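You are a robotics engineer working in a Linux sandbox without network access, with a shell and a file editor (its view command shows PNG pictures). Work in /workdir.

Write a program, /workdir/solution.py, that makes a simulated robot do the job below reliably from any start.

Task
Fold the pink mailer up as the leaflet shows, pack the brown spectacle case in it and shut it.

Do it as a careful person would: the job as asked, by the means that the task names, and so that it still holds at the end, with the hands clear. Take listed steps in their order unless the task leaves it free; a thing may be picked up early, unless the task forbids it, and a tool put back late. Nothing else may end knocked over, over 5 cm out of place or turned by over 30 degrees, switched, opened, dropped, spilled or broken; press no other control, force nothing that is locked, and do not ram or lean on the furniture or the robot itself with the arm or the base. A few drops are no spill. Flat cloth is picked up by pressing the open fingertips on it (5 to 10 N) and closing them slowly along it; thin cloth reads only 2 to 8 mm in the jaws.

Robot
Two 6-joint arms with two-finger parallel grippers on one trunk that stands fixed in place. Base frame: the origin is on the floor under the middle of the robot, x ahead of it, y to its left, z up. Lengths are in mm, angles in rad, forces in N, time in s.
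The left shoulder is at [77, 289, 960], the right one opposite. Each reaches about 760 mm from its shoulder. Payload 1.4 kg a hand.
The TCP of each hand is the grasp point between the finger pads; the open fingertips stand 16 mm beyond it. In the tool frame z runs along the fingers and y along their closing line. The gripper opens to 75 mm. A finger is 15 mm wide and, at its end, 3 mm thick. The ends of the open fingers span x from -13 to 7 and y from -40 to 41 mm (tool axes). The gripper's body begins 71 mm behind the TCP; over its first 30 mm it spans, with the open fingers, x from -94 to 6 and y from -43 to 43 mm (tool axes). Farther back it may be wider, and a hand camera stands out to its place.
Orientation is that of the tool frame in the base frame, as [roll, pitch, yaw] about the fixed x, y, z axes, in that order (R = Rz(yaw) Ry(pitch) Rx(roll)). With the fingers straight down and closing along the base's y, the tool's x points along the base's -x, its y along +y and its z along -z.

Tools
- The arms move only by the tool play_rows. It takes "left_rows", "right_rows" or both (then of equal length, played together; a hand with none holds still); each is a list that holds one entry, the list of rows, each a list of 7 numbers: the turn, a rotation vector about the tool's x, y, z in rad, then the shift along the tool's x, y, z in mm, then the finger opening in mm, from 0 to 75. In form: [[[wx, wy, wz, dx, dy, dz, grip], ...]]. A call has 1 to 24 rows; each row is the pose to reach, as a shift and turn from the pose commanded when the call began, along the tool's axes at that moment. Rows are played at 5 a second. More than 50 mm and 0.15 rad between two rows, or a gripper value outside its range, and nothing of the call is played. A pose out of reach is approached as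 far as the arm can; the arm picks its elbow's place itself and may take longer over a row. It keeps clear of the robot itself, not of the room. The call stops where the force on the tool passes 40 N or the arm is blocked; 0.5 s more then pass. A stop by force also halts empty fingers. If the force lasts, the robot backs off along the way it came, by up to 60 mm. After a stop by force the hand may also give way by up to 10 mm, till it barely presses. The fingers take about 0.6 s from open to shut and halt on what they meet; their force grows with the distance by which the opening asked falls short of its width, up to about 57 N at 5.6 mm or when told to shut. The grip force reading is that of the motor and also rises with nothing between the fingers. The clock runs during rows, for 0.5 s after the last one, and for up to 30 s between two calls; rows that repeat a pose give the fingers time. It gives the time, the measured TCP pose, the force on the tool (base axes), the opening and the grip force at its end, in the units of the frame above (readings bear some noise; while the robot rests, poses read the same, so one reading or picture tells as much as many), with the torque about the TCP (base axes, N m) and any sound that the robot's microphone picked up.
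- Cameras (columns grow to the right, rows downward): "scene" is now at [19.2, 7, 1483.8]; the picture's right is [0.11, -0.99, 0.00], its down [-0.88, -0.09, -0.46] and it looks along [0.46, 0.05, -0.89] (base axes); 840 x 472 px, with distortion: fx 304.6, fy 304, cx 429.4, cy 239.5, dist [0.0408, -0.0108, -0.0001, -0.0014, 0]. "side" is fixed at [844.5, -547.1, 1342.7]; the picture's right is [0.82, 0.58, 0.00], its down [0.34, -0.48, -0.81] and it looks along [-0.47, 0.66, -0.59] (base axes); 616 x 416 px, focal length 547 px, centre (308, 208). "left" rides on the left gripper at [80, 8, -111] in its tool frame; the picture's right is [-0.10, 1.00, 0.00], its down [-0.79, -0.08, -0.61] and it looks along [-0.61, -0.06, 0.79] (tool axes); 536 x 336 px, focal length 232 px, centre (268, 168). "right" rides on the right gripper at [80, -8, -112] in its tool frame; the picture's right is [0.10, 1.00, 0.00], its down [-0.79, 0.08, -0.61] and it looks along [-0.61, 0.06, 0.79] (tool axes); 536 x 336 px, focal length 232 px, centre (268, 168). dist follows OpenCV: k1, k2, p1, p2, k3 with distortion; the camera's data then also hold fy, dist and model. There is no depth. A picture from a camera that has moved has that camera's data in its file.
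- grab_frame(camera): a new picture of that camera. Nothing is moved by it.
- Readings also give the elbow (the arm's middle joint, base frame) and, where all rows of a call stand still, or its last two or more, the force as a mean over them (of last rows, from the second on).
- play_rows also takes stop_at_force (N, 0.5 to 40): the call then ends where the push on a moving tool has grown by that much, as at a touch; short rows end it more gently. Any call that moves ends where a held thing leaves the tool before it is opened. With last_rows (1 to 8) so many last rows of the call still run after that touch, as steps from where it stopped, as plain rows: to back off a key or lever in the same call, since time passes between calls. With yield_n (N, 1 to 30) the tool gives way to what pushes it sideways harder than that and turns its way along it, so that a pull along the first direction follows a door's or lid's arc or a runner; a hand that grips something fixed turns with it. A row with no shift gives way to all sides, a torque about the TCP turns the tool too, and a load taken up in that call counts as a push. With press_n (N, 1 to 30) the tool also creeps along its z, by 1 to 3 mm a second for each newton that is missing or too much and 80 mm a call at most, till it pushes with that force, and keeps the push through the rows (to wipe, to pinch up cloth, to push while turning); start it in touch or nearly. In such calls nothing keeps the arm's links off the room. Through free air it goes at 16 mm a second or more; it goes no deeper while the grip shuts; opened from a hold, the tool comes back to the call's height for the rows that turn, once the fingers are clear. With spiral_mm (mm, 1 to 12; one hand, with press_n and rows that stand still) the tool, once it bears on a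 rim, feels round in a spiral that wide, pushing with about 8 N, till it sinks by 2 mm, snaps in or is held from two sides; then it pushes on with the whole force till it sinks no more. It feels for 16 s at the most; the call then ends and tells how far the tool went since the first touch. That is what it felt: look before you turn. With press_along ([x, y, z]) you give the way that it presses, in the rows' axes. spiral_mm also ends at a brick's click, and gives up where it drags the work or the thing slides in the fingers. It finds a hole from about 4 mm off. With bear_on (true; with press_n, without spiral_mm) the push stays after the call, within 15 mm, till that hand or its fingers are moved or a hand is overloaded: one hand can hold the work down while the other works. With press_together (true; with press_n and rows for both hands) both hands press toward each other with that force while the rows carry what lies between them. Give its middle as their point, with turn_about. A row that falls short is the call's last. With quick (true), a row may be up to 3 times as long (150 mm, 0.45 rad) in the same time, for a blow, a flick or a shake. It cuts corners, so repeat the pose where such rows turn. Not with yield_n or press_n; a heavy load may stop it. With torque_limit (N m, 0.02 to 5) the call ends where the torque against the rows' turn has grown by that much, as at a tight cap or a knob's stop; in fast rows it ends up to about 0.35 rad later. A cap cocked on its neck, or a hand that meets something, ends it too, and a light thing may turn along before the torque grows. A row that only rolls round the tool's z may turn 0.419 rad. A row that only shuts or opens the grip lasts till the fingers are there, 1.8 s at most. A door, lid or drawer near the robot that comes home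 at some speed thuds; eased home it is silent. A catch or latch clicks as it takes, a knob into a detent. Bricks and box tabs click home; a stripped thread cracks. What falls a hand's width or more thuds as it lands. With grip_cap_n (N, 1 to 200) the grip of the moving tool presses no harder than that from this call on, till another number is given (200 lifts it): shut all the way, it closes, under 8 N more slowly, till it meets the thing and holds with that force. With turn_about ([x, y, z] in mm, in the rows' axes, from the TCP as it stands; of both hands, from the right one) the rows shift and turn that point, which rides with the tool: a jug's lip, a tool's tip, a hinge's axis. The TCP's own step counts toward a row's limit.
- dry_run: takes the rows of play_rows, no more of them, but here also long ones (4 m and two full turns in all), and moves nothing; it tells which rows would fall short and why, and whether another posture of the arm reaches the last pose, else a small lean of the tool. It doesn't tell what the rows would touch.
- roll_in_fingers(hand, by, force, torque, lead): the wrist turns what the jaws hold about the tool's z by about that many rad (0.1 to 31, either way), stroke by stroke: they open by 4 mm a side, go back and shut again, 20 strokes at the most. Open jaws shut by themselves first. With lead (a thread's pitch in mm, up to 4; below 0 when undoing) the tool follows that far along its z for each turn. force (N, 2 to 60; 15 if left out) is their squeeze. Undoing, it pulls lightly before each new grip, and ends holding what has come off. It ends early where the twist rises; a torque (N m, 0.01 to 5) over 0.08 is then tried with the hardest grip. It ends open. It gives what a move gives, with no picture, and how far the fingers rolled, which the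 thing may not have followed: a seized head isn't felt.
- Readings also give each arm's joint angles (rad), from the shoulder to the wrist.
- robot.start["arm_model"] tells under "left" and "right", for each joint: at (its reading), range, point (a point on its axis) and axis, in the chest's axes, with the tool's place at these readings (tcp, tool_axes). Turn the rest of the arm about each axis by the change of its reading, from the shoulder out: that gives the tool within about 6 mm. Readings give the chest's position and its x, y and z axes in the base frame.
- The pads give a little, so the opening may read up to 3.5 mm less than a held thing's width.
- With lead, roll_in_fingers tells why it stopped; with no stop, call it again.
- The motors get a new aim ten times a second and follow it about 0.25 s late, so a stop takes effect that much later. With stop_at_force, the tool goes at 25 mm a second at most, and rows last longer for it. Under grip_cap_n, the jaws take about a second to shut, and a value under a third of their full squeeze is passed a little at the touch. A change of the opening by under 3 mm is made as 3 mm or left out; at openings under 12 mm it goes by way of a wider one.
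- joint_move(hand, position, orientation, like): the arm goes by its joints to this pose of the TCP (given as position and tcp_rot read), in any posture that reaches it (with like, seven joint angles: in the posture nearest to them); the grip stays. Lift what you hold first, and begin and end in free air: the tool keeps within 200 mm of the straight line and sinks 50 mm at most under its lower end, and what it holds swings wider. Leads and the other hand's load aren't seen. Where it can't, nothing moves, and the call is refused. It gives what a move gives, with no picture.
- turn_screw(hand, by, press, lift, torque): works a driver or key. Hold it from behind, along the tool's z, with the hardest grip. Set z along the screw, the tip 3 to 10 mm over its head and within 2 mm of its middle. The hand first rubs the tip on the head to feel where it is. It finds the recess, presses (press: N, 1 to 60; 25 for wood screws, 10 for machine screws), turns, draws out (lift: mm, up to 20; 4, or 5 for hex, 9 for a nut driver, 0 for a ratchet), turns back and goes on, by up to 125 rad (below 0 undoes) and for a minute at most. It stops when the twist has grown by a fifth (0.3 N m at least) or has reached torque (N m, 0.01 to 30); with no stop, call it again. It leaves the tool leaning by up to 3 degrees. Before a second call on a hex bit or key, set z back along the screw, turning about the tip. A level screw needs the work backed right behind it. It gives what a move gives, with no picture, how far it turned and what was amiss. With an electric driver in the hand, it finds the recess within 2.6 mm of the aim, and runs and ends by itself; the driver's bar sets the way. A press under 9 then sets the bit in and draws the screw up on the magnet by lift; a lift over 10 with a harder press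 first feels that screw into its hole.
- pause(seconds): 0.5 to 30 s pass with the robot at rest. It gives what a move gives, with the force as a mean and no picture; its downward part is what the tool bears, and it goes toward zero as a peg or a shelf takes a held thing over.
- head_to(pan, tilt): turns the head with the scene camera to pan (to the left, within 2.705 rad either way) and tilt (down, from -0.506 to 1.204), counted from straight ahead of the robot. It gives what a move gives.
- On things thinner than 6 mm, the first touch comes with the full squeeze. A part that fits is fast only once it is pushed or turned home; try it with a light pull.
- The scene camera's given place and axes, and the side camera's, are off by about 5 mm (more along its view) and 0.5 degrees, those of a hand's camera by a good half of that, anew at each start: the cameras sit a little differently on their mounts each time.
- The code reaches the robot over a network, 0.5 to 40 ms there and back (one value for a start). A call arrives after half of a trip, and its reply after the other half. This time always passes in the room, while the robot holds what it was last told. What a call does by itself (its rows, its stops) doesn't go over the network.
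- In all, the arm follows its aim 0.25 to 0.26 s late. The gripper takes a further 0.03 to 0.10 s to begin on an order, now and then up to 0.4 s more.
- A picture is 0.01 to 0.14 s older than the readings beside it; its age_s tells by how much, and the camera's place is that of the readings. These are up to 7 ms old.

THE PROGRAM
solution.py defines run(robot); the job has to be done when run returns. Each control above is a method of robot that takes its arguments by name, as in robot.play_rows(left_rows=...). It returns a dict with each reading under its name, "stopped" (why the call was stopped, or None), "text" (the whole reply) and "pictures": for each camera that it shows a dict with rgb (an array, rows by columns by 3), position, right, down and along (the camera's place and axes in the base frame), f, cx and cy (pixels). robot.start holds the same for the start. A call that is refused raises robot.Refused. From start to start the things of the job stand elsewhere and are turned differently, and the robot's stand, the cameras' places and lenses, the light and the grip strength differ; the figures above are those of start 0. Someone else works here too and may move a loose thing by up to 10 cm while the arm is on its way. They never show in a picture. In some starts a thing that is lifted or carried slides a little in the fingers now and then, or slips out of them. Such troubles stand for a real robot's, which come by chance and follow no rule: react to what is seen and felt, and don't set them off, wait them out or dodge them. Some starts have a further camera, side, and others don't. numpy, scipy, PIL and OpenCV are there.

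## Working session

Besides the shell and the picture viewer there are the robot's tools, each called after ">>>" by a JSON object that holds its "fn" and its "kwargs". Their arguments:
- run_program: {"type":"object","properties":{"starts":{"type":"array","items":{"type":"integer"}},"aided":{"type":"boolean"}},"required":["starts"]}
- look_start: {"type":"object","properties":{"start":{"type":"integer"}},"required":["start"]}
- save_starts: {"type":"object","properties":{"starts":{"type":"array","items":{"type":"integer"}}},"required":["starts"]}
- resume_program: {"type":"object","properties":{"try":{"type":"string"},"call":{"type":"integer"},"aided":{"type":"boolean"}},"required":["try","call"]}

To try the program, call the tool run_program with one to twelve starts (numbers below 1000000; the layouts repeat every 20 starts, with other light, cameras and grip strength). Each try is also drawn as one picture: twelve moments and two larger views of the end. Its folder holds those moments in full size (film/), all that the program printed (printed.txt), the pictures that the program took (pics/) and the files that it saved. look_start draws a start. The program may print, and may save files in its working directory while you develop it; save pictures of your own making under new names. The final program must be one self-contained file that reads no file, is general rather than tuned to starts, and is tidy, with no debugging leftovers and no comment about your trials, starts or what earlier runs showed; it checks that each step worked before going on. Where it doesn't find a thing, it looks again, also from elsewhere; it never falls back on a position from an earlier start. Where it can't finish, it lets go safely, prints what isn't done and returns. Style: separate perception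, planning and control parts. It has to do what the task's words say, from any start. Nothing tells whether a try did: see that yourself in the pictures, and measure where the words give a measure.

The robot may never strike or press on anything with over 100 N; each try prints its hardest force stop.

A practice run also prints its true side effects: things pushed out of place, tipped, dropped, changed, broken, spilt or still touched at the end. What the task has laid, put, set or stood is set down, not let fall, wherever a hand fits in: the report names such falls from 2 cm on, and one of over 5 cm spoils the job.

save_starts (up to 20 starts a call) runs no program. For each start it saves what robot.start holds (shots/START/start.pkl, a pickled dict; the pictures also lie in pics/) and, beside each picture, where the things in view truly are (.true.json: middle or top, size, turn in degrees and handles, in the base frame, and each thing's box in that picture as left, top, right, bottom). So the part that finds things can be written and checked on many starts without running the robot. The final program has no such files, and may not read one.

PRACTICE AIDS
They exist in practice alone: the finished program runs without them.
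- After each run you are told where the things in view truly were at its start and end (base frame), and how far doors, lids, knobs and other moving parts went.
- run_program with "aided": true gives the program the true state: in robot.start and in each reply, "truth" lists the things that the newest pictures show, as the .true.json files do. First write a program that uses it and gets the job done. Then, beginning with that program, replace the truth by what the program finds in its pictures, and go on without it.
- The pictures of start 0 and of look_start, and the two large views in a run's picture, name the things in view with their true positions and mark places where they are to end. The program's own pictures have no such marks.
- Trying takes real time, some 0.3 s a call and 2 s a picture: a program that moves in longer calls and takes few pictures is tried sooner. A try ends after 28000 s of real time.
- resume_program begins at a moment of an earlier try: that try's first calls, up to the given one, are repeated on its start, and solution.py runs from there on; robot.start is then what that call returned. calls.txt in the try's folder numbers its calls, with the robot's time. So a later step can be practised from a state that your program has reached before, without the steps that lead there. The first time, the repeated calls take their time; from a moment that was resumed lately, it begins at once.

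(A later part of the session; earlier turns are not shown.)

```bash
cd /workdir/src; cat p5_control.py p7_job.py dbg.py dbg_run.py
```

```text
# ------------------------------------------------------------------ control


class Trouble(Exception):
    """A step of the job can't be done."""


NO_LOAD = np.zeros((2, 3))


class Way:
    """One stage of a hand's path: its pose, its opening, and the force that a point of it exerts.

    drive is the direction in which it has to push harder if that point lags behind.
    """

    def __init__(self, tool, opening=None, point=TIP, force=0, drive=0, torque=0):
        self.tool, self.opening, self.point = tool, opening, point
        self.force, self.drive, self.torque = np.zeros((3, 3)) + np.broadcast_arrays(force, drive, torque, X)[:3]

    def place(self):
        return apply(self.tool, self.point)

    def shifted(self, shift):
        return Way(pose(np.eye(3), shift) @ self.tool, self.opening, self.point)

    def raised(self, height):
        return self.shifted(Z * height)

    def backed(self, length):
        return self.shifted(-self.tool[:3, 2] * length)

    def pushing(self, more, drive=0):
        return Way(self.tool, self.opening, self.point, self.force + more, self.drive + drive, self.torque)


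def rows_between(a, b):
    change = difference(a, b)
    return 1 + int(max(np.linalg.norm(change[3:]) / 45, np.linalg.norm(change[:3]) / 8))


def in_step(paths):
    """Both hands' lists as one list of pairs, the shorter one drawn out."""
    length = max(map(len, paths.values()))
    return [{side: path[max((k + 1) * len(path) // length - 1, 0)] for side, path in paths.items()}
            for k in range(length)]


class Hands:
    """Moves both soft arms, making up for their sag, their friction and the loads wanted."""
    FRICTION = np.radians([0.36, 0.72, 0.5, 0.36, 0.48, 0.36])
    SAG = np.radians([0, 0.05, -0.12, 0.03, -0.03, 0])

    def __init__(self, robot):
        self.robot, self.reading = robot, robot.start
        self.arms = {side: Arm(robot.start, side) for side in SIDES}
        self.commanded = {side: read_pose(robot.start, side) for side in SIDES}
        self.sense = {side: np.zeros(6) for side in SIDES}
        self.aim = {side: self.joints(side) for side in SIDES}
        self.goal = dict(self.aim)
        self.load = dict.fromkeys(SIDES, NO_LOAD)
        self.opening = dict.fromkeys(SIDES, OPEN)
        self.astray, self.unsure = set(), set()

    def joints(self, side):
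        return self.arms[side].read_joints(self.reading) - BACKLASH * self.sense[side]

    def tool(self, side):
        return self.arms[side].true_pose(self.joints(side))

    def width(self, side):
        return self.reading[f"{side}_grip_width"]

    def trace(self, side, frame, ways, step):
        """The joint angles, load and opening at even steps along straight stages."""
        arm, joints = self.arms[side], self.goal[side]
        last, stages = (arm.true_pose(joints), self.load[side], self.opening[side]), []
        for way in ways:
            tool, force = frame @ way.tool, frame[:3, :3] @ way.force
            load = np.array([force, np.cross(tool[:3, :3] @ way.point, force) + frame[:3, :3] @ way.torque])
            opening = last[2] if way.opening is None else way.opening
            change = difference(last[0], tool)
            count = 1 + int(max(np.linalg.norm(change[3:]) / step, np.linalg.norm(change[:3]) / 7,
                                np.linalg.norm(force - last[1][0]) / 4, abs(opening - last[2]) / 25))
            for share in np.arange(1, count + 1) / count:
                joints, miss = arm.solve(last[0] @ nudge(change * share), joints)
                if miss > 3:
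                    raise Trouble(f"the {side} hand can't reach its place")
                stages.append((joints, last[1] + (load - last[1]) * share,
                               last[2] + (opening - last[2]) * share))
            last = (tool, load, opening)
        return stages

    def follow(self, frame, paths, step=12, grip=None, **options):
        """Each hand named passes through its ways, which are given in the frame."""
        for side in self.astray & set(paths):
            self.set_anew(side)
        paths = {side: self.trace(side, frame, ways, step) for side, ways in paths.items()}
        if grip is not None:
            paths = {side: [(joints, load, grip) for joints, load, _ in stages]
                     for side, stages in paths.items()}
        self.play(paths, **options)

    def drive(self, frame, paths, step=6, most=14):
        """Follows the ways one by one, pushing harder or less hard by how far each hand lags."""
        extra = dict.fromkeys(paths, 0.0)
        for ways in zip(*paths.values()):
            ways = dict(zip(paths, ways))
            self.follow(frame, {side: [way.pushing(way.drive * extra[side])]
                                for side, way in ways.items()}, step)
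            for side, way in ways.items():
                lag = (way.place() - apply(inverse(frame) @ self.tool(side), way.point)) @ way.drive
                extra[side] = np.clip(extra[side] + 0.22 * lag, -way.force @ way.drive, most)
                self.on_step(side, frame, way, extra[side])

    def chase(self, frame, paths, most=14):
        """Follows the ways one by one, aiming beyond them by how far each hand lags in any direction."""
        lead = {side: np.zeros(3) for side in paths}
        for ways in zip(*paths.values()):
            ways = dict(zip(paths, ways))
            self.follow(frame, {side: [way.shifted(lead[side]).pushing(way.force)]
                                for side, way in ways.items()}, 6)
            for side, way in ways.items():
                lead[side] += 0.7 * (way.place() - apply(inverse(frame) @ self.tool(side), way.point))
                lead[side] *= most / max(np.linalg.norm(lead[side]), most)
                self.on_step(side, frame, way, np.linalg.norm(lead[side]))

    def on_step(self, *a): pass

    def grip(self, side, opening, cap=200, rows=3):
        self.play({side: [(self.goal[side], self.load[side], opening)] * rows}, grip_cap_n=cap)

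    def swing(self, **goals):
        """Each hand named goes by its joints to a (joint angles, opening), in free air."""
        paths = {}
        for side, (joints, opening) in goals.items():
            off = difference(self.commanded[side], read_pose(self.reading, side))
            if side in self.astray | self.unsure or np.linalg.norm(off * [4, 4, 4, 1, 1, 1]) > 18:
                self.set_anew(side)
            count = 1 + int(np.abs((joints - self.goal[side]) * [2, 2, 2, 1, 1, 1]).max() / 0.12)
            paths[side] = [(self.goal[side] + (joints - self.goal[side]) * (k + 1) / count,
                            NO_LOAD, opening) for k in range(count)]
        self.play(paths)

    def set_anew(self, side):
        """After a move that fell short, gives the arm a known aim again: just above itself."""
        arm = self.arms[side]
        tool = pose(np.eye(3), Z * 10) @ read_pose(self.reading, side)
        self.reading = self.robot.joint_move(
            hand=side, position=tool[:3, 3].tolist(), like=self.reading[f"{side}_joint angles"],
            orientation=Rotation.from_matrix(tool[:3, :3]).as_euler("xyz").tolist())
        self.commanded[side], self.sense[side], self.load[side] = tool, np.zeros(6), NO_LOAD
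        self.aim[side] = self.goal[side] = arm.solve(tool, self.joints(side), true=False)[0]
        self.astray.discard(side)
        self.unsure.discard(side)

    def aims(self, side, stages):
        """What to ask of the joints so that they come to the stages' angles and loads."""
        arm, result = self.arms[side], []
        for joints, load, opening in stages:
            change = joints - self.goal[side]
            self.sense[side] = np.where(np.abs(change) > 0.001, np.sign(change), self.sense[side])
            lead = arm.jacobian(joints)[1].T @ load.ravel() / 1000 / STIFFNESS
            aim = np.clip(joints + lead + self.FRICTION * self.sense[side] + self.SAG, *arm.limits)
            count = rows_between(arm.chain(self.aim[side])[0], arm.chain(aim)[0])
            result += [(arm.chain(self.aim[side] + (aim - self.aim[side]) * (k + 1) / count)[0],
                        opening) for k in range(count)]
            self.aim[side], self.goal[side] = aim, joints
            self.load[side], self.opening[side] = load, opening
        return result

    def row(self, side, tool, opening):
        step = difference(self.commanded[side], tool)
        return [*np.radians(step[:3]).tolist(), *step[3:].tolist(), float(opening)]

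    def play(self, paths, **options):
        """Plays the stages, going on when a flap leaves the jaws and giving up at any other stop."""
        queue = in_step({side: self.aims(side, stages) for side, stages in paths.items()})
        while queue:
            batch = [step for step in queue[:24] if step.keys() == queue[0].keys()]
            rows = {f"{side}_rows": [[self.row(side, *step[side]) for step in batch]] for side in batch[0]}
            self.reading = self.robot.play_rows(**rows, **options)
            self.on_reply()
            stop = self.reading["stopped"]
            if stop and "left the tool" in stop:
                row = re.search(r"row (\d+)", stop)
                queue = queue[int(row[1]) - 1 if row else 0:]
                queue = self.taking_up(queue[0]) + queue[1:]
            elif stop or "out of reach" in self.reading["text"]:
                self.astray.update(SIDES)
                raise Trouble(stop or "a hand fell short of its place")
            else:
                self.commanded.update({side: tool for side, (tool, _) in batch[-1].items()})
                queue = queue[len(batch):]

    def taking_up(self, step):
        """The steps by which both hands regain their aims, which a stop has set to their readings."""
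        paths = {}
        for side in SIDES:
            now, held = read_pose(self.reading, side), self.arms[side].chain(self.aim[side])[0]
            tool, opening = step.get(side, (held, self.opening[side]))
            count = rows_between(now, tool)
            paths[side] = [(between(now, tool, (k + 1) / count), opening) for k in range(count)]
            self.commanded[side] = now
        self.unsure.update(SIDES)
        return in_step(paths)

    def on_reply(self): pass


# ------------------------------------------------------------------ hands and eyes together

ROOM = np.eye(4)
OTHER = {"left": "right", "right": "left"}
LOOKOUTS = {"left": 205, "right": -30}


class Bench:
    """The hands and cameras, with what is known about the mailer."""

    def __init__(self, robot):
        self.robot, self.hands = robot, Hands(robot)
        self.arms = self.hands.arms
        self.frame, self.angles, self.table = None, {}, None
        self.watching, self.entries = set(), {}
        self.scene = camera_pose(robot.start["pictures"]["scene"])
        self.table_colour = dict.fromkeys(["scene", *SIDES])

    def rest(self, *sides):
        self.watching -= set(sides)
        self.hands.swing(**{side: (rest_joints(self.arms[side]), OPEN) for side in sides})

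    def withdraw(self, *sides):
        """The hands go to where their cameras overlook the mailer."""
        target, yaw = apply(self.frame, [0, 20, 20]), heading(self.frame)
        self.hands.swing(**{side: (lookout_joints(self.arms[side], target, yaw + LOOKOUTS[side]), OPEN)
                            for side in sides})
        self.watching |= set(sides)

    def view(self, camera):
        """A new picture, with the hands masked out."""
        self.shot = self.robot.grab_frame(camera=camera)
        place = (self.scene if camera == "scene"
                 else self.arms[camera].true_camera(self.hands.joints(camera)))
        view = View(self.shot["pictures"][camera], place, self.table_colour[camera])
        self.table_colour[camera] = view.table_colour
        for side in SIDES:
            width = self.hands.width(side)
            for part in (finger_corners(1, width), finger_corners(-1, width), PALM, CAMERA_BODY):
                if side != camera or part is not CAMERA_BODY:
                    view.hide(apply(self.hands.tool(side), part))
        return view

    def survey(self):
        """Finds the flat blank and learns the errors of the arms and cameras from views of it."""
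        self.rest(*SIDES)
        scene = self.view("scene")
        frame = Fit([scene], find_blank(scene)[0], {}, [0.01, 0.01, 4, 10, 10, 0.01]).frame
        sightings = {side: [] for side in SIDES}
        for side, arm in self.arms.items():
            for joints in survey_joints(arm, frame):
                self.hands.swing(**{side: (joints, OPEN)})
                view = self.view(side)
                guess, _ = find_blank(view, heading(frame) + np.arange(-12, 13, 3))
                fit = Fit([view], guess, {}, [4, 4, 4, 15, 15, 15], reaches=(24, 16, 8, 4, 2.5))
                if fit.share > 0.75:
                    sightings[side].append(Sighting(self.hands.joints(side), view, fit))
            self.rest(side)
        self.frame, miss = calibrate(self.arms, sightings, frame)
        print('calibrated', [len(s) for s in sightings.values()], round(miss, 2))
        scene.slack = np.array([0.5, 0.5, 0.5, 6, 6, 8])
        self.scene = scene.camera = Fit([scene], self.frame, {}, np.full(6, 0.01)).cameras[0]
        self.table = find_table(scene, self.frame)

    def look(self, shift=12):
        """Takes the hands off and finds the mailer and its angles anew."""
        self.withdraw(*SIDES)
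        views = [self.view(camera) for camera in ("left", "right", "scene")]
        for view in views:
            view.slack = np.array([0.2, 0.2, 0.2, 1.5, 1.5, 1.5])
        self.views = views
        self.estimate(views, shift)

    def estimate(self, views, shift):
        fit = Fit(views, self.frame, self.angles, [0.01, 0.01, shift / 3, shift, shift, 0.01])
        self.frame = fit.frame
        return fit

    def approach(self, frame=None, **ways):
        """Each hand named goes by its joints to a way in free air."""
        if self.watching - set(ways):
            self.rest(*self.watching - set(ways))
        self.watching, goals = set(), {}
        for side, way in ways.items():
            arm = self.arms[side]
            joints, miss = arm.solve((self.frame if frame is None else frame) @ way.tool, arm.home)
            if miss > 3:
                raise Trouble(f"the {side} hand can't reach its place")
            goals[side] = (joints, way.opening)
        self.hands.swing(**goals)

    def move(self, side, ways, **options):
        self.hands.follow(self.frame, {side: ways}, **options)

    def move_both(self, **paths):
        self.hands.follow(self.frame, paths)

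    def drive(self, most=14, **paths):
        self.hands.drive(self.frame, paths, most=most)

    def chase(self, **paths):
        self.hands.chase(self.frame, paths)

    def hold(self, side, ways):
        self.approach(**{side: ways[0]})
        self.move(side, ways[1:])
        self.entries[side] = ways[:-1]

    def here(self, side, point=TIP):
        """The way that a hand has truly come to."""
        return Way(inverse(self.frame) @ self.hands.tool(side), self.hands.opening[side], point)

    def leave(self, side):
        """The hand stops pushing, lifts a little and goes out by the way that it came."""
        way = self.here(side)
        self.move(side, [way, way.raised(8), self.entries[side][0]])

    def rise(self, height, *sides):
        """The hands stop pushing and go straight up from where they are."""
        here = {side: Way(self.hands.tool(side)) for side in sides}
        self.hands.follow(ROOM, {side: [way, way.raised(height)] for side, way in here.items()})

import pickle, time
np.set_printoptions(suppress=True, linewidth=200)
LOG = []
TRUE_NAMES = {'front wall': 'front', 'back wall': 'back', 'lid': 'lid', 'tuck flap': 'tuck'}
for _s in SIDES:
    TRUE_NAMES.update({f'{_s} outer wall': f'{_s} outer', f'{_s} wall top': f'{_s} top', f'{_s} inner wall': f'{_s} inner', f'{_s} front ear': f'{_s} front ear', f'{_s} back ear': f'{_s} back ear', f'{_s} lid wing': f'{_s} wing'})
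def true_frame(truth):
    m = [t for t in truth or [] if t['name'] == 'pink mailer']
    return on_table(*m[0]['centre'][:2], m[0]['yaw']) if m else None
MID = {n: np.r_[(np.min(p[3], 0) + np.max(p[3], 0)) / 2, 0] for n, p in PANELS.items()}
def true_angles(truth):
    seen = {TRUE_NAMES[t['name'][12:]]: t for t in truth or [] if t['name'][12:] in TRUE_NAMES and 'now' in t}
    A = {k: t['now'] for k, t in seen.items()}; F = true_frame(truth)
    stale = [n for n in NAMES[1:] if n not in A and any(carries(n, k) for k in seen)]
    if stale and F is not None:
        old = TRUTH.get('A', {})
        def res(x):
            P = panel_poses({**A, **dict(zip(stale, x))})
            return np.r_[np.concatenate([apply(F @ P[NAMES.index(k)], MID[k]) - t['centre'] for k, t in seen.items()]), .02 * (x - [old.get(n, 0) for n in stale])]
        A.update(zip(stale, least_squares(res, [old.get(n, 0) + .1 for n in stale]).x))
    return A
def slim(r): return {k: v for k, v in r.items() if k not in ('pictures', 'text', 'truth')}
def dump(robot): pickle.dump(dict(log=LOG, start=robot.start), open('log.pkl', 'wb'))
TRUTH = {}
SHORT = {n: ''.join(w[0] for w in n.split()).upper() if ' ' in n else n for n in NAMES}
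def rep(b, side, label, point=TIP, cams=('side',)):
    h = b.hands
    for c in cams:
        r = b.robot.grab_frame(camera=c); TRUTH['F'] = true_frame(r['truth']) if true_frame(r['truth']) is not None else TRUTH.get('F')
        TRUTH.setdefault('A', {}).update(true_angles(r['truth']))
    if not cams:
        t = h.reading.get('truth'); TRUTH.setdefault('A', {}).update(true_angles(t))
        if true_frame(t) is not None: TRUTH['F'] = true_frame(t)
    G = inverse(b.frame); T = G @ h.tool(side); want = G @ h.arms[side].true_pose(h.goal[side]); d = difference(b.frame, TRUTH['off'] @ TRUTH['F'])
    print(f"{label:8s}{side[0]} t{h.reading['clock']:.0f} tip", apply(T, point).round(0), 'err', (apply(T, point) - apply(want, point)).round(0), 'rot', round(np.linalg.norm(difference(want, T)[:3])), 'f', (G[:3, :3] @ h.reading[side + '_contact_force']).round(0),
          f"w{h.width(side):.0f}/{h.reading[side + '_grasp_force']:.0f}N", 'box', d[2:5].round(0), ' '.join(f'{SHORT[k]}={v:.0f}' for k, v in TRUTH['A'].items() if abs(v) > 1.5 and not any(w in k for w in TRUTH.get('skip', ()))))
def zs(b):
    t = b.robot.grab_frame(camera='scene')['truth']
    print('    z', {SHORT[TRUE_NAMES[x['name'][12:]]]: apply(inverse(b.frame), apply(TRUTH['off'], x['centre'])).round(0).tolist() for x in t if x['name'][12:] in ('front wall', 'right front ear', 'left front ear', 'lid')})
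def state(b, name='state', quiet=False):
    h = b.hands
    d = dict(clock=h.reading['clock'], frame=b.frame, angles=b.angles, table_colour=b.table_colour, errors={s: a.errors for s, a in h.arms.items()}, mounts={s: a.mount for s, a in h.arms.items()}, arms={s: vars(a) for s, a in h.arms.items()},
             hands={k: getattr(h, k) for k in 'commanded sense aim goal load opening'.split()}, truth=dict(TRUTH), extra={k: v for k, v in vars(b).items() if k not in ('robot', 'hands', 'shot', 'views', 'arms', 'entries')})
    pickle.dump(d, open(name + '.pkl', 'wb')); quiet or print('STATE', name, 'clock', h.reading['clock'])
class Counted:
    def __init__(s, robot): s._r = robot
    def __getattr__(s, k):
        a = getattr(s._r, k)
        if k in ('start', 'Refused'): return a
        def f(*x, **y):
            TRUTH['calls'] = TRUTH.get('calls', 0) + 1
            return a(*x, **y)
        return f
def restore(robot, path, call=None, cls=None):
    robot = Counted(robot)
    d = pickle.load(open(path, 'rb')); cls = cls or Aided; b = cls.__new__(cls); h = Hands.__new__(Hands)
    ref = Hands(type('R', (), dict(start=pickle.load(open('/workdir/shots/0/start.pkl', 'rb'))))); vars(h).update(vars(ref))
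    h.robot, h.reading = robot, robot.start; vars(h).update(d['hands'])
    for s in SIDES: vars(h.arms[s]).update(d['arms'][s])
    b.entries = {}; vars(b).update(d['extra']); b.robot, b.hands, b.arms = robot, h, h.arms; TRUTH.update(d['truth']); TRUTH['calls'] = call or TRUTH['calls']
    assert abs(d.get('clock', robot.start['clock']) - robot.start['clock']) < .6, 'wrong call'
    return b
def fmt(A): return ' '.join(f'{SHORT[k]}={v:.0f}' for k, v in A.items() if abs(v) > 1.5)
class Aided(Bench):
    """frame by vision, angles by truth; logs each look"""
    def __init__(self, robot): Bench.__init__(self, Counted(robot))
    def view(self, camera):
        v = Bench.view(self, camera); t = self.shot.get('truth')
        TRUTH.setdefault('A', {}).update(true_angles(t)); TRUTH['T'] = t
        if true_frame(t) is not None: TRUTH['F'] = true_frame(t)
        for c in t or []:
            if c['name'] == 'brown spectacle case': TRUTH['C'] = c
        return v
    def survey(self):
        Bench.survey(self); TRUTH['off'] = self.frame @ inverse(TRUTH['F'])
    def estimate(self, views, shift):
        before = self.frame, dict(self.angles)
        if 'side' in self.robot.start['pictures'] or TRUTH.get('side', 1):
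            try: TRUTH['A'].update(true_angles(self.robot.grab_frame(camera='side')['truth']))
            except self.robot.Refused: TRUTH['side'] = 0; TRUTH['calls'] -= 1
        self.angles = dict(TRUTH['A']); self.frame = ref = TRUTH['off'] @ TRUTH['F']
        fit = Bench.estimate(self, views, 5)
        n = TRUTH['n'] = TRUTH.get('n', 0) + 1
        pickle.dump(dict(views=[(v.picture, v.camera, v.table_colour, v.free) for v in views], before=before, frame=self.frame, angles=self.angles, truth=TRUTH['T']), open(f'look{n:02d}.pkl', 'wb'))
        print(f"LOOK{n} call {TRUTH.get('calls')} t{self.hands.reading['clock']:.0f} at {self.frame[0,3]:.0f},{self.frame[1,3]:.0f},{heading(self.frame):.0f} moved", difference(before[0], self.frame)[2:5].round(0), 'vs', difference(ref, self.frame)[2:5].round(0), f'{fit.share:.2f}', fmt(self.angles))
        state(self, f's{n:02d}', quiet=True)
        return fit
def _on_step(h, side, frame, way, extra):
    if not TRUTH.get('verbose') or not way.drive.any(): return
    t = h.reading.get('truth'); A = TRUTH.setdefault('A', {}); old = dict(A); A.update(true_angles(t))
    if true_frame(t) is not None: TRUTH['F'] = true_frame(t)
    p = apply(inverse(frame) @ h.tool(side), way.point)
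    print(f"  {side[0]}", p.round(0), 'err', (p - way.place()).round(0), f'F{np.linalg.norm(way.force):.0f}{extra:+.0f}', 'box', difference(frame, TRUTH['off'] @ TRUTH['F'])[2:5].round(0), ' '.join(f'{SHORT[k]}={v:.0f}' for k, v in A.items() if abs(v - old.get(k, 0)) > .7))
Hands.on_step = _on_step

def _on_reply(h):
    extra = [l for l in h.reading['text'].split('\n') if not l.startswith(('clock', 'left_', 'right_', 'chest', 'head', 'left joints', 'right joints', 'stops so far'))]
    if extra: print('  !!', f"t{h.reading['clock']:.0f}", extra)
    if TRUTH.get('both'):
        print('     ', TRUTH['calls'], *[f"{s[0]} {difference(h.arms[s].chain(h.aim[s])[0], read_pose(h.reading, s)).round()} q{np.degrees(h.joints(s)).round()}" for s in SIDES], [l for l in h.reading['text'].split('\n') if ' joints' in l or 'stops' in l])
Hands.on_reply = _on_reply

import builtins
def print(*a, **k):
    with open('out.txt', 'a') as f: builtins.print(*a, **k, file=f)
```

```bash
cd /workdir/src; cat p6_plan.py
```

```text
# ------------------------------------------------------------------ planning


def stance(camera, lean_x=0.0, lean_y=0.0):
    """A hand pointing down, its camera toward that bearing, its wrist leant toward x and y."""
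    return rotation(np.radians([-lean_y, lean_x, 0])) @ turn(Z, camera) @ np.diag([1.0, -1, -1])


def at(matrix, place, point=TIP, opening=0.0, **push):
    """The way that brings a point of the hand to a place."""
    return Way(pose(matrix, np.asarray(place, float) - matrix @ point), opening, point, **push)


def pad(matrix, toward, opening=OPEN):
    """The inner edge of the fingertip that lies in that direction."""
    return TIP + Y * np.sign(matrix[:, 1] @ toward) * opening / 2


HAND_HULL = np.vstack([finger_corners(1, OPEN), finger_corners(-1, OPEN), PALM, CAMERA_BODY])
INWARD = unit([1, 1, 0])


def is_clear(arm, joints, floor, depth):
    """Whether hand and wrist are above a height, off the robot's body and not too far in."""
    tool, axles, _ = arm.chain(joints)
    points = np.vstack([apply(tool, HAND_HULL), axles[3:] - [40, 0, 40]])
    return (points[:, 2].min() > floor and (points @ INWARD).max() < depth
            and not ((points[:, 0] < 215) & (points[:, 2] < 875)).any()
            and np.linalg.norm(points[:, :2], axis=1).min() > 190
            and (joints > arm.limits[0] + 0.05).all() and (joints < arm.limits[1] - 0.05).all())


def rest_joints(arm):
    s = SIDES[arm.side]
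    return arm.solve(pose(stance(180 - 20 * s), [270, 370 * s, 980]), arm.home)[0]


def survey_joints(arm, frame, count=8):
    """Postures as unlike as may be, one after another, from which the hand sees the blank."""
    random, depth = np.random.default_rng(0), frame[:3, 3] @ INWARD + 200
    start, options = rest_joints(arm), []
    for _ in range(600):
        target = apply(frame, [random.uniform(-60, 60), random.uniform(-30, 70), 0])
        home = bearing(arm.points[1] - target)
        toward, lean = home + random.uniform(-120, 120), random.uniform(0, 45)
        matrix = stance(home + random.uniform(-100, 100), lean * cos(toward), lean * sin(toward))
        camera = pose(matrix, [0, 0, 0]) @ arm.mount
        place = target - camera[:3, 2] * random.uniform(250, 340) - camera[:3, 3]
        if camera[2, 2] < -0.6:
            joints, miss = arm.solve(pose(matrix, place), start)
            if miss < 1 and 0.5 < joints[2] < 2.7 and is_clear(arm, joints, TABLE_Z + 80, depth):
                options.append(joints)
        if len(options) == 60:
            break
    chosen = [np.median(options, 0)]
    while len(chosen) <= count:
        chosen.append(max(options, key=lambda a: min(np.linalg.norm(a - b) for b in chosen)))
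    route, left = [start], chosen[1:]
    while left:
        route.append(left.pop(np.argmin([np.linalg.norm(a - route[-1]) for a in left])))
    return route[1:]


def lookout_joints(arm, target, toward, distance=420):
    """The posture in which the hand's camera looks at the target from that bearing."""
    matrix = stance(toward)
    camera = pose(matrix, [0, 0, 0]) @ arm.mount
    for rise in np.arange(0, 41, 10):
        tilt = turn(np.cross(Z, matrix[:, 0]), rise)
        place = target - tilt @ (camera[:3, 2] * distance + camera[:3, 3])
        joints, miss = arm.solve(pose(tilt @ matrix, place), arm.home)
        if miss < 1 and joints[2] > 0.4:
            break
    return joints


def work_frame(table):
    """Where on the table the mailer is folded: between the arms, its lid away from them."""
    footing = [(98, -56, 0), (0, -108, 0), (200, 0, 0)]
    for y in range(-20, 200, 5):
        frame = on_table(425, y, -70)
        if least_margin(table, apply(frame, footing)) > 20:
            return frame
    raise Trouble("there is no room on the table to fold the mailer")


def can_reach(arm, tools):
    joints = arm.home
    for tool in tools:
        joints, miss = arm.solve(tool, joints)
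        if miss > 1 or joints[2] < 0.3:
            return False
    return True


def case_grasp(arm, case):
    """The most upright grasp across the case that the arm reaches, in the case's frame, or None."""
    end, flank = np.sign(apply(inverse(case), arm.points[1])[:2])
    options = product((0, 10, 20, 30), (0, 5, 10), (0, 10, 20))
    for lean, tilt, along in sorted(options, key=lambda o: np.sum(np.divide(o, [25, 7, 15]) ** 2)):
        matrix = turn(X, -flank * tilt) @ stance(90 - 90 * end, end * lean)
        way = at(matrix, [end * along, 0, 5 + 40 * sin(tilt)], opening=OPEN)
        if can_reach(arm, [case @ way.raised(60).tool, case @ way.tool]):
            return way
    return None


def seat_way(held):
    """Sets the held case down on the base, the wrist leaning to the right and away from the lid."""
    level = max((pose(turn(Z, yaw), Z * BOARD) @ held.tool for yaw in (0, 180)), key=lambda tool: tool[0, 0])
    tilt = 10 - np.degrees(np.arcsin(level[1, 2]))
    return at(turn(X, tilt) @ level[:3, :3], apply(level, TIP) + Z * 12 * abs(sin(tilt)))


def pressing(arm, place, **push):
    """A shut hand on a place near the table, leaning toward its shoulder as far as it must."""
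    home = arm.points[1] - place
    lean, toward = np.clip((np.linalg.norm(home[:2]) - 430) / 3.8, 0, 50), bearing(home)
    return at(stance(toward, lean * cos(toward), lean * sin(toward)), place, **push)


def drag_tracks(arms, table, frame, goal):
    """For each hand, the track of a spot on the blank by which it's slid toward the goal."""
    spots = np.array(list(product(range(-190, 191, 20), range(-90, 251, 20), [BOARD])))
    rim = 18 * np.array([(cos(a), sin(a), 0) for a in range(0, 360, 45)])
    spots = spots[(panel_at(spots[:, None] + rim) >= 0).all(1)]
    for share in (1, 0.6, 0.3):
        tracks = np.stack([apply(between(frame, goal, part), spots)
                           for part in np.linspace(0, share, 9)], 1)
        usable = np.array([t[:, 0].min() > 315 and least_margin(table, t) > 25 for t in tracks])
        reach = [np.linalg.norm(tracks - arm.points[1], axis=2).max(1) for arm in arms.values()]
        strain = [np.where(usable & (r < 635), np.maximum(r, 520), np.inf) for r in reach]
        apart = tracks[:, None] - tracks[None]
        span = np.linalg.norm(apart[:, :, 0], axis=-1)
        cost = np.where((span > 200) & (apart[..., 1].min(-1) > 150),
                        strain[0][:, None] + strain[1] - span / 3, np.inf)
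        if np.isfinite(cost.min()):
            return dict(zip(arms, tracks[list(np.unravel_index(cost.argmin(), cost.shape))]))
    raise Trouble("the blank is out of the hands' reach")


def drag_ways(arm, track, press):
    """The ways of a hand that comes down on a spot, and of one that slides it along a track."""
    down, length = -Z * press, np.linalg.norm(track[-1] - track[0])
    drive = (track[-1] - track[0]) / max(length, 10)
    return ([pressing(arm, track[0] + Z * 50), pressing(arm, track[0] + Z * 4),
             pressing(arm, track[0], force=down)],
            [pressing(arm, place, force=down + 0.5 * press * drive, drive=drive)
             for place in [*track, track[-1]]])


def lift_landing(crease, out, width, camera, lean):
    """Open fingers astride a flap: one comes down just inside its crease, one beyond its edge.

    The wrist leans along the crease, toward the camera's side.
    """
    matrix = turn(np.cross(out, Z), -4.5) @ stance(camera, lean * cos(camera), lean * sin(camera))
    inset = min(20, OPEN - 3 - width)
    opening = min(width + inset + 5, OPEN)
    way = at(matrix, np.array([*crease, BOARD]) - out * inset, pad(matrix, -out, opening), opening)
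    return [way.raised(80), way.raised(12), way.raised(4), way.pushing(-Z * 15)]


def lift_way(landed, out, tilt, press=21):
    """The hand pivots on the inner fingertip, so that the outer one takes the flap's edge up."""
    return at(turn(np.cross(out, Z), tilt) @ landed.tool[:3, :3], landed.place(), landed.point,
              landed.opening, force=-Z * press)


def flap_lift_ways():
    """Jaws outside the left flap and over it, then with the blank tilted a lot and a little."""
    outside, under = (astride("left", out, 7, 30, 45, 2) for out in (220, 194))
    return [outside, under] + [at(turn(X, -tilt) @ under.tool[:3, :3], [-out, 0, height], under.point)
                               for tilt, out, height in ((6, 190, 110), (4, 197, 50))]


def front_pinch_ways():
    """Jaws that slide over the lifted front wall and shut on it, bending it up."""
    matrix = turn(X, 40) @ stance(0, 30)
    return [at(matrix, [28, y, z], pad(matrix, -Y, opening), opening) for y, z, opening in
            ((-91, 6, 62), (-90, 6, 45), (-89, 7, 30), (-80, 13, 15), (-68, 22, 0))]


def through(keys, step=16):
    """Rows of numbers filled in between, so that the first one changes by a step at most."""
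    keys = np.array(keys, float)
    rows = [keys[0]]
    for a, b in zip(keys, keys[1:]):
        count = max(1, int(np.ceil(abs(b[0] - a[0]) / step)))
        rows += [a + (b - a) * (k + 1) / count for k in range(count)]
    return rows


def folding(rests, folds, panel, spot, matrix, point=TIP, opening=0.0, stay=0.0):
    """The way that holds creases at the given angles by pushing on a spot of a panel's outside.

    stay is a further force toward the crease, which keeps the finger on and the mailer down.
    """
    poses = panel_poses({**rests, **folds})
    frame, (creases, axes) = poses[NAMES.index(panel)], crease_lines(poses)
    place = apply(frame, [*spot, -BOARD / 2])
    levers = [np.cross(axes[j], place - creases[j]) for j in map(NAMES.index, folds)]
    moments = [crease_moment(name, angle, rests.get(name, 0)) for name, angle in folds.items()]
    force = np.linalg.lstsq(levers, moments, rcond=None)[0] - frame[:3, :3] @ PANELS[panel][2] * stay
    return at(matrix, place, point, opening, force=force, drive=frame[:3, 2])


def rolling(rests, folds, panel, edge, matrix, opening, stay=0.0, depth=13, back=False):
    """A finger that takes a panel along by its edge and rolls over that onto its face.

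    It reaches past the edge by the depth, and pushes with the pad of the outer finger
    or else with the back of the inner one.
    """
    out, frame = PANELS[panel][2], panel_poses({**rests, **folds})[NAMES.index(panel)]
    facing = Y * np.sign(matrix[:, 1] @ -out)
    tip = TIP + facing * (opening / 2 + 2.5 if back else -opening / 2)
    shank = tip + depth * (0.27 * back * facing - Z)
    if matrix @ (tip - shank) @ frame[:3, 2] > 0:
        return folding(rests, folds, panel, edge - out[:2] * depth, matrix, tip, opening, stay)
    askew = 1 - (matrix @ facing @ frame[:3, 2]) ** 2
    return folding(rests, folds, panel, edge, matrix, shank, opening, stay + 2.5 * askew ** 0.5)


def holding(place, force, *lean):
    """A shut hand that comes down on the base to keep it from sliding."""
    way = at(stance(*lean), [*place, BOARD])
    above = way.backed(90)
    return [above.shifted(-Y * max(above.place()[1] + 30, 0)), way.raised(14), way.raised(4),
            way.pushing(-Z * force)]


def blend(angle, marks, *stances):
    """The stance that lies among those given as the angle does among their marks."""
    return stance(*(np.interp(angle, marks, values) for values in zip(*stances)))


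def scoop_ways(rests, angles):
    """Open jaws reach over the lid's left rim, and the lower one takes it up."""
    def way(angle):
        matrix = blend(angle, [15, 88], (270, -62, -10), (235, -69, -20))
        return folding(rests, {"back": angle}, "back", (-82, 128), matrix, pad(matrix, -Z), OPEN)

    return [way(angle) for angle in angles]


def braced(hold, ways):
    """The ways of a holding hand that takes up the sideways push of the other one."""
    return [hold.pushing(-0.7 * way.force * [1, 1, 0]) for way in ways]


def back_wall_ways(rests, angles):
    def way(angle):
        matrix = blend(angle, [45, 100, 135, 160], (278, -55, -6), (268, -52, 14), (268, -46, 14), (268, -24, 8))
        spot = [np.interp(angle, [70, 120], ends) for ends in ([-77, -68], [126, 110])]
        return folding(rests, {"back": angle}, "back", spot, matrix,
                       stay=np.interp(angle, [100, 125, 135, 165], [0, 3.5, 4.8, 2.5]))

    return [way(angle) for angle in angles]


def front_wall_ways(rests, angles):
    def way(angle):
        matrix = blend(angle, [60, 110], (23, 39, -25), (23, 39, -45))
        return rolling(rests, {"front": angle}, "front", np.array([62, -108.0]), matrix, 20, 1)

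    return [way(angle) for angle in angles]


def finger_edges(side, opening):
    """Points along the four long edges of one finger."""
    corners = finger_corners(side, opening).reshape(-1, 4, 3)
    return np.vstack([np.linspace(a, b, 6).reshape(-1, 3) for a, b in zip(corners[:3], corners[1:])])


def nudging(rests, folds, panel, spot, matrix, finger=0, opening=0):
    """Shut fingers, or the one given, push on a panel's outside with whichever part leads.

    The spot is where the tip lies over the panel.
    """
    index = NAMES.index(panel)
    points = np.vstack([finger_edges(side, opening) for side in ([finger] if finger else (1, -1))])
    axes = panel_poses({**rests, **folds})[index, :3, :3]
    flat = (points - TIP - Y * finger * opening / 2) @ matrix.T @ axes + [*spot, 0]
    lead = np.where(panel_at(flat) == index, flat[:, 2], -np.inf).argmax()
    return folding(rests, folds, panel, flat[lead, :2], matrix, points[lead], opening)


def ear_way(rests, ear, angle, matrix):
    spot = [np.interp(angle, [70, 130], ends) for ends in ([138, 135], [69, 76])]
    return nudging(rests, {ear: angle}, ear, np.sign(PANELS[ear][3][0]) * spot, matrix)


EAR_STANCES = {"left back ear": ((248, -46, -5), (273, -39, -23), (276, -8, -38)),
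               "left front ear": ((318, -30, -6), (268, -38, -13), (210, -40, -3)),
               "right back ear": ((224, 35, -23), (228, 42, -22), (236, 12, -40)),
               "right front ear": ((232, 31, -12), (275, 40, -14), (305, 47, -3))}
EAR_HOLDS = {"right": ((78, 0), 14, -5, 36, -4), "left": ((-65, -3), 14, 186, -20, 0)}


def ear_ways(rests, ear, angles):
    return [ear_way(rests, ear, angle, blend(angle, [20, 70, 158], *EAR_STANCES[ear])) for angle in angles]


WALL_HOLDS = {"left": ((-42, -6), 17, 270, -10, -23), "right": ((32, -12), 17, 268, 8, -24)}


def astride(side, out, height, opening, lean, tilt=30):
    """Jaws astride a side flap, placed by the tip of the outer finger and leaning outward."""
    s = -SIDES[side]
    matrix = turn(Y, lean * s) @ stance(270, 0, -tilt)
    return at(matrix, [out * s, 0, height], pad(matrix, X * s, opening), opening)


def on_outer_wall(angle, radius):
    """How far out and how high a place on a side wall's outer face lies."""
    return (98 + radius * cos(angle) + BOARD / 2 * sin(angle),
            BOARD / 2 + radius * sin(angle) - BOARD / 2 * cos(angle))


def sheathe_ways(side):
    """Open jaws slide over the lifted side flap as far as its top crease, raising it a little."""
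    s, ways = -SIDES[side], []
    for push, *row in ((0, 220, 7, 36, 42, 5), (1, 196, 7, 36, 42, 5), (3, 172, 6, 34, 42, 8),
                       (2, 162, 11, 30, 40, 14), (3, 153, 19, 27, 35, 21), (3, 144, 25, 24, 30, 27),
                       (3, 139, 27, 21, 27), (2, 139, 27, 13, 27), (2, 139, 27, 5, 27)):
        deeper, lift = turn(Y, row[3] * s) @ -Z, turn(Y, row[3] * s) @ X * -s
        ways.append(astride(side, *row).pushing(push * (deeper + 0.7 * lift), deeper))
    return ways


def crease_ways(side):
    """The shut jaws keep the flap straight while they lay the outer wall down and take it up again."""
    ways = []
    for angle, lean, push in ((26, 14, -2), (17, 2, -3), (8, -9, -4), (3, -18, -6), (15, -14, 0),
                              (35, -12, 1), (52, -12, 2), (64, -12, 2), (50, -4, 0), (34, 8, 0)):
        way = astride(side, *np.add(on_outer_wall(angle, 50), [1, 1]), 3, lean)
        ways.append(way.pushing(turn(Y, angle * SIDES[side]) @ Z * push))
    return ways


def stand_ways(side, angles):
    """With the flap between the wide open jaws, the outer finger stands the outer wall up."""
    inward = [turn(Y, angle * SIDES[side]) @ Z for angle in angles]
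    return [astride(side, *on_outer_wall(angle, 43), OPEN, 45, np.interp(angle, [30, 75], [18, 30]))
            .pushing(2 * way, way) for angle, way in zip(angles, inward)]


def roll_over_ways(side):
    """The outer finger backs the outer wall while the inner one takes the inner wall down."""
    return [astride(side, 100, height, opening, lean).pushing(-Z * press + X * SIDES[side], -Z)
            for height, opening, lean, press in ((47, 58, 46, 0), (46, 48, 34, 1), (43, 45, 18, 2), (37, 42, 7, 3),
                                                 (30, 36, 2, 3), (24, 30, 0, 3), (21, 23, 0, 2))]


def pinning(rests, side, press=19):
    """The flat sides of both fingers come down on a side's two ears, which draws their walls upright."""
    s, ways = -SIDES[side], []
    matrix = stance(90 - 90 * s, 52 * s)
    for share in (0, 0.4, 0.8, 1.2):
        poses = panel_poses({**rests, **{wall: rests[wall] + (90 - rests[wall]) * share
                                         for wall in ("front", "back")}})
        front, back = (apply(poses[NAMES.index(f"{side} {wall} ear")], [132 * s, 100 * t, 0])
                       for wall, t in (("front", -1), ("back", 1)))
        ways.append(at(matrix, (front + back) / 2 - X * s * 4 * share, np.array([8, 0, 2.0]),
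                       min(back[1] - front[1] - 11, OPEN),
                       force=-Z * press * (0.4 + 0.5 * share), drive=-Z))
    return [ways[0].shifted([40 * s, 0, 80]), ways[0].raised(20), ways[0].raised(3), *ways]


def crimp_way(side, lean, squeeze, press):
    """The jaws, shut on the roll, lean inward, so that the inner finger drags the inner wall down."""
    s, depth = -SIDES[side], 30
    opening = (8.4 + depth * sin(lean)) / cos(lean)
    way = astride(side, 99.4, 52, opening, -lean)
    corner = way.point - Z * depth / cos(30)
    return at(way.tool[:3, :3], way.place() - Y * depth * sin(30) / cos(30), corner, force=-Z * press,
              torque=-Y * s * squeeze * (depth + 4) * min(lean / 6, 1))


def flanking(side, lean):
    """A hand that comes in from its own side of the mailer, its jaws astride the lid."""
    s = -SIDES[side]
    return stance(90 - 90 * s, lean * s)


def flap_grip_ways(rests, side, flap):
    """Open jaws slide over the edge of one of the lid's flaps."""
    s = -SIDES[side]
    spot, lean = ((22 * s, 235), 42) if flap == "tuck" else ((110 * s, 165), 52)
    flat = {**rests, flap: 0}
    way = at(flanking(side, lean), apply(panel_poses(flat)[NAMES.index(flap)], [*spot, 0]), opening=40)
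    return [turned(flat, rests, flap, way.backed(length)) for length in (85, 45, 0)]


def turned(rests, folds, panel, way):
    """The way of a hand that rides on a panel, once creases are folded to new angles."""
    before, after = (panel_poses(angles)[NAMES.index(panel)] for angles in (rests, {**rests, **folds}))
    return Way(after @ inverse(before) @ way.tool, way.opening)


WING_FOLDS = [{"left wing": angle, "right wing": angle} for angle in (20, 36, 53, 70, 86, 42)]
TUCK_FOLDS = [{"tuck": angle} for angle in (20, 34, 48, 62, 76, 37)]


def wing_way(rests, side, angle, swung):
    """One finger takes a wing round; as the hand swings (0 to 1), the other gets behind the lid.

    Unswung, it bears on the wing's edge and so pushes the light mailer only sideways.
    """
    s, wing = -SIDES[side], f"{side} wing"
    matrix = between(pose(turn(Y, 32 * s) @ stance(270, 0, -40), 0), pose(flanking(side, 55), 0), swung)
    radius = np.interp(angle, [30, 80], [31, 28])
    opening = radius * sin(max(angle, 90)) + np.interp(angle, [100, 130], [13, 7])
    way = nudging(rests, {wing: angle}, wing, (s * (87.5 + radius), 168), matrix[:3, :3], s, opening)
    push = -X * s * np.interp(angle - rests[wing], [0, 45], [0, 2.5]) * sin(max(angle, 90))
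    return Way(way.tool, opening, way.point, push, -X * s)


def wing_ways(rests, side):
    """The ways by which a hand comes to a bent wing, takes it round to the lid, and lets it go."""
    s = -SIDES[side]
    stages = [*((angle, 0) for angle in np.linspace(rests[f"{side} wing"] - 12, 92, 6)),
              (93, 0.25), (94, 0.5), (95, 0.75), *((angle, 1) for angle in (97, 112, 127, 142, 155, 166))]
    ways = [wing_way(rests, side, *stage) for stage in stages]
    matrix = ways[-1].tool[:3, :3]
    out = [at(matrix, [x * s, y, 113], pad(matrix, Y, opening), opening)
           for x, y, opening in ((64, 62, 22), (72, 63, 42), (82, 66, 66))]
    return ([ways[0].shifted([40 * s, -20, 40]), ways[0].shifted([12 * s, 0, 0]), ways[0]],
            ways[1:], [*out, out[-1].backed(70)])


def on_lid(folds, x, y):
    """A place on the outside of the lid or its tuck flap."""
    panel = "tuck" if y > PANELS["tuck"][1][1] else "lid"
    return apply(panel_poses({"back": 90, **folds})[NAMES.index(panel)], [x, y, -BOARD / 2])


LID_AJAR = 58
TIP_EDGE = np.array([8, 0, 16.0])


def lid_crease_ways(rests):
    """The right hand takes the lid down, first by its tuck flap, where a push is steep enough not to slide it."""
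    keys = [(-5, 0, 252, 25, 25, 0), (6, 8, 251, 24, 28, 0.7), (20, 12, 249, 21, 33, 0.9), (42, 10, 246, 16, 38, 0.9),
            (60, 10, 243, 12, 40, 1), (78, 10, 240, 8, 40, 1)]
    ways = []
    for lid, bent, y, back, lean, force in through(keys, 9):
        if lid > rests["lid"] - 12:
            folds = {"lid": lid, "tuck": rests["tuck"] + bent}
            ways.append(at(turn(X, back) @ flanking("right", lean), on_lid(folds, 10, y), TIP_EDGE,
                           force=turn(X, min(lid + folds["tuck"], 90)) @ -Y * force))
    return ways


def lid_way(lid, force, radius=56):
    """The left hand bears on the lid."""
    down = turn(X, lid) @ -Y
    return at(flanking("left", 50), on_lid({"lid": lid}, -10, 107.5 + radius), TIP_EDGE,
              force=down * force, drive=down)


def hook_way(lid, force, backing=0.0):
    """One finger of the left hand bears on the lid, and the other one backs the mailer."""
    front, rear = on_lid({"lid": lid}, 10, 161), np.array([10, 58.5, 41])
    opening = np.linalg.norm(rear - front) / cos(16)
    matrix = turn(X, bearing((rear - front)[1:])) @ turn(Z, 16) @ flanking("left", 57)
    down = turn(X, lid) @ -Y
    return at(matrix, front, TIP_EDGE - Y * opening / 2, opening, force=down * force - Y * backing, drive=down)


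def tuck_crease_ways(rests):
    """Both hands' ways: the back of the right one's fingers takes the tuck flap in by its edge."""
    lefts, rights = [], []
    for tuck in (*np.linspace(rests["tuck"], 135, 10), 135):
        slope, force = LID_AJAR + tuck, np.interp(tuck - rests["tuck"], [-5, 45], [0, 5.5])
        edge, lean = on_lid({"lid": LID_AJAR, "tuck": tuck}, -8, 262.5), np.interp(slope, [135, 160, 188], [2, 14, 30])
        depth, push = min(12, edge[2] - 60), turn(X, lean - 24) @ Y
        tip = edge - Z * depth - Y * (2.5 + depth * np.interp(slope, [135, 175], [0.3, -0.1]))
        rights.append(at(turn(X, lean) @ flanking("right", 45), tip, TIP_EDGE, force=push * force, drive=push))
        bearing_down = np.interp(slope, [110, 188], [0.8, 4.5])
        lefts.append(hook_way(LID_AJAR + 2, bearing_down, 0.8 * force - 0.35 * bearing_down))
    return lefts, rights


def tuck_in_ways():
    """Both hands' ways: the right one's tip holds the tuck flap in and rides down with it."""
    lefts, rights = [], []
    for lid, tuck, force in ((58, 55, 0), (58, 68, 1), (58, 81, 2.2), (58, 94, 3.5), (58, 107, 4.5), (58, 120, 5),
                             (58, 124, 5), (63, 124, 5), (68, 124, 5), (73, 122, 4.5), (76, 120, 4)):
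        push, matrix = turn(X, min(lid + tuck, 170)) @ -Y, turn(X, 32) @ flanking("right", 35)
        tip = on_lid({"lid": lid, "tuck": tuck}, -2, 244) - push * 2.5 + Y * 1.6 * force
        rights.append(at(matrix, tip, TIP_EDGE, force=turn(X, -20) @ Y * force, drive=push))
        lefts.append(hook_way(lid + 2, 2.5, 0.8 * force - 0.5))
    return lefts, rights


def packing_frame(table):
    """Where on the table the tray is packed and shut: near by, its lid pointing away."""
    footing = [(70, -35, 0), (-70, -35, 0)]
    for step in range(0, 150, 5):
        x, y = 398 + step / 4, step
        frame = on_table(x, y, bearing([x, y]) * 0.5 - 87)
        if least_margin(table, apply(frame, footing)) > 20:
            return frame
    raise Trouble("there is no room on the table to pack the mailer")
```

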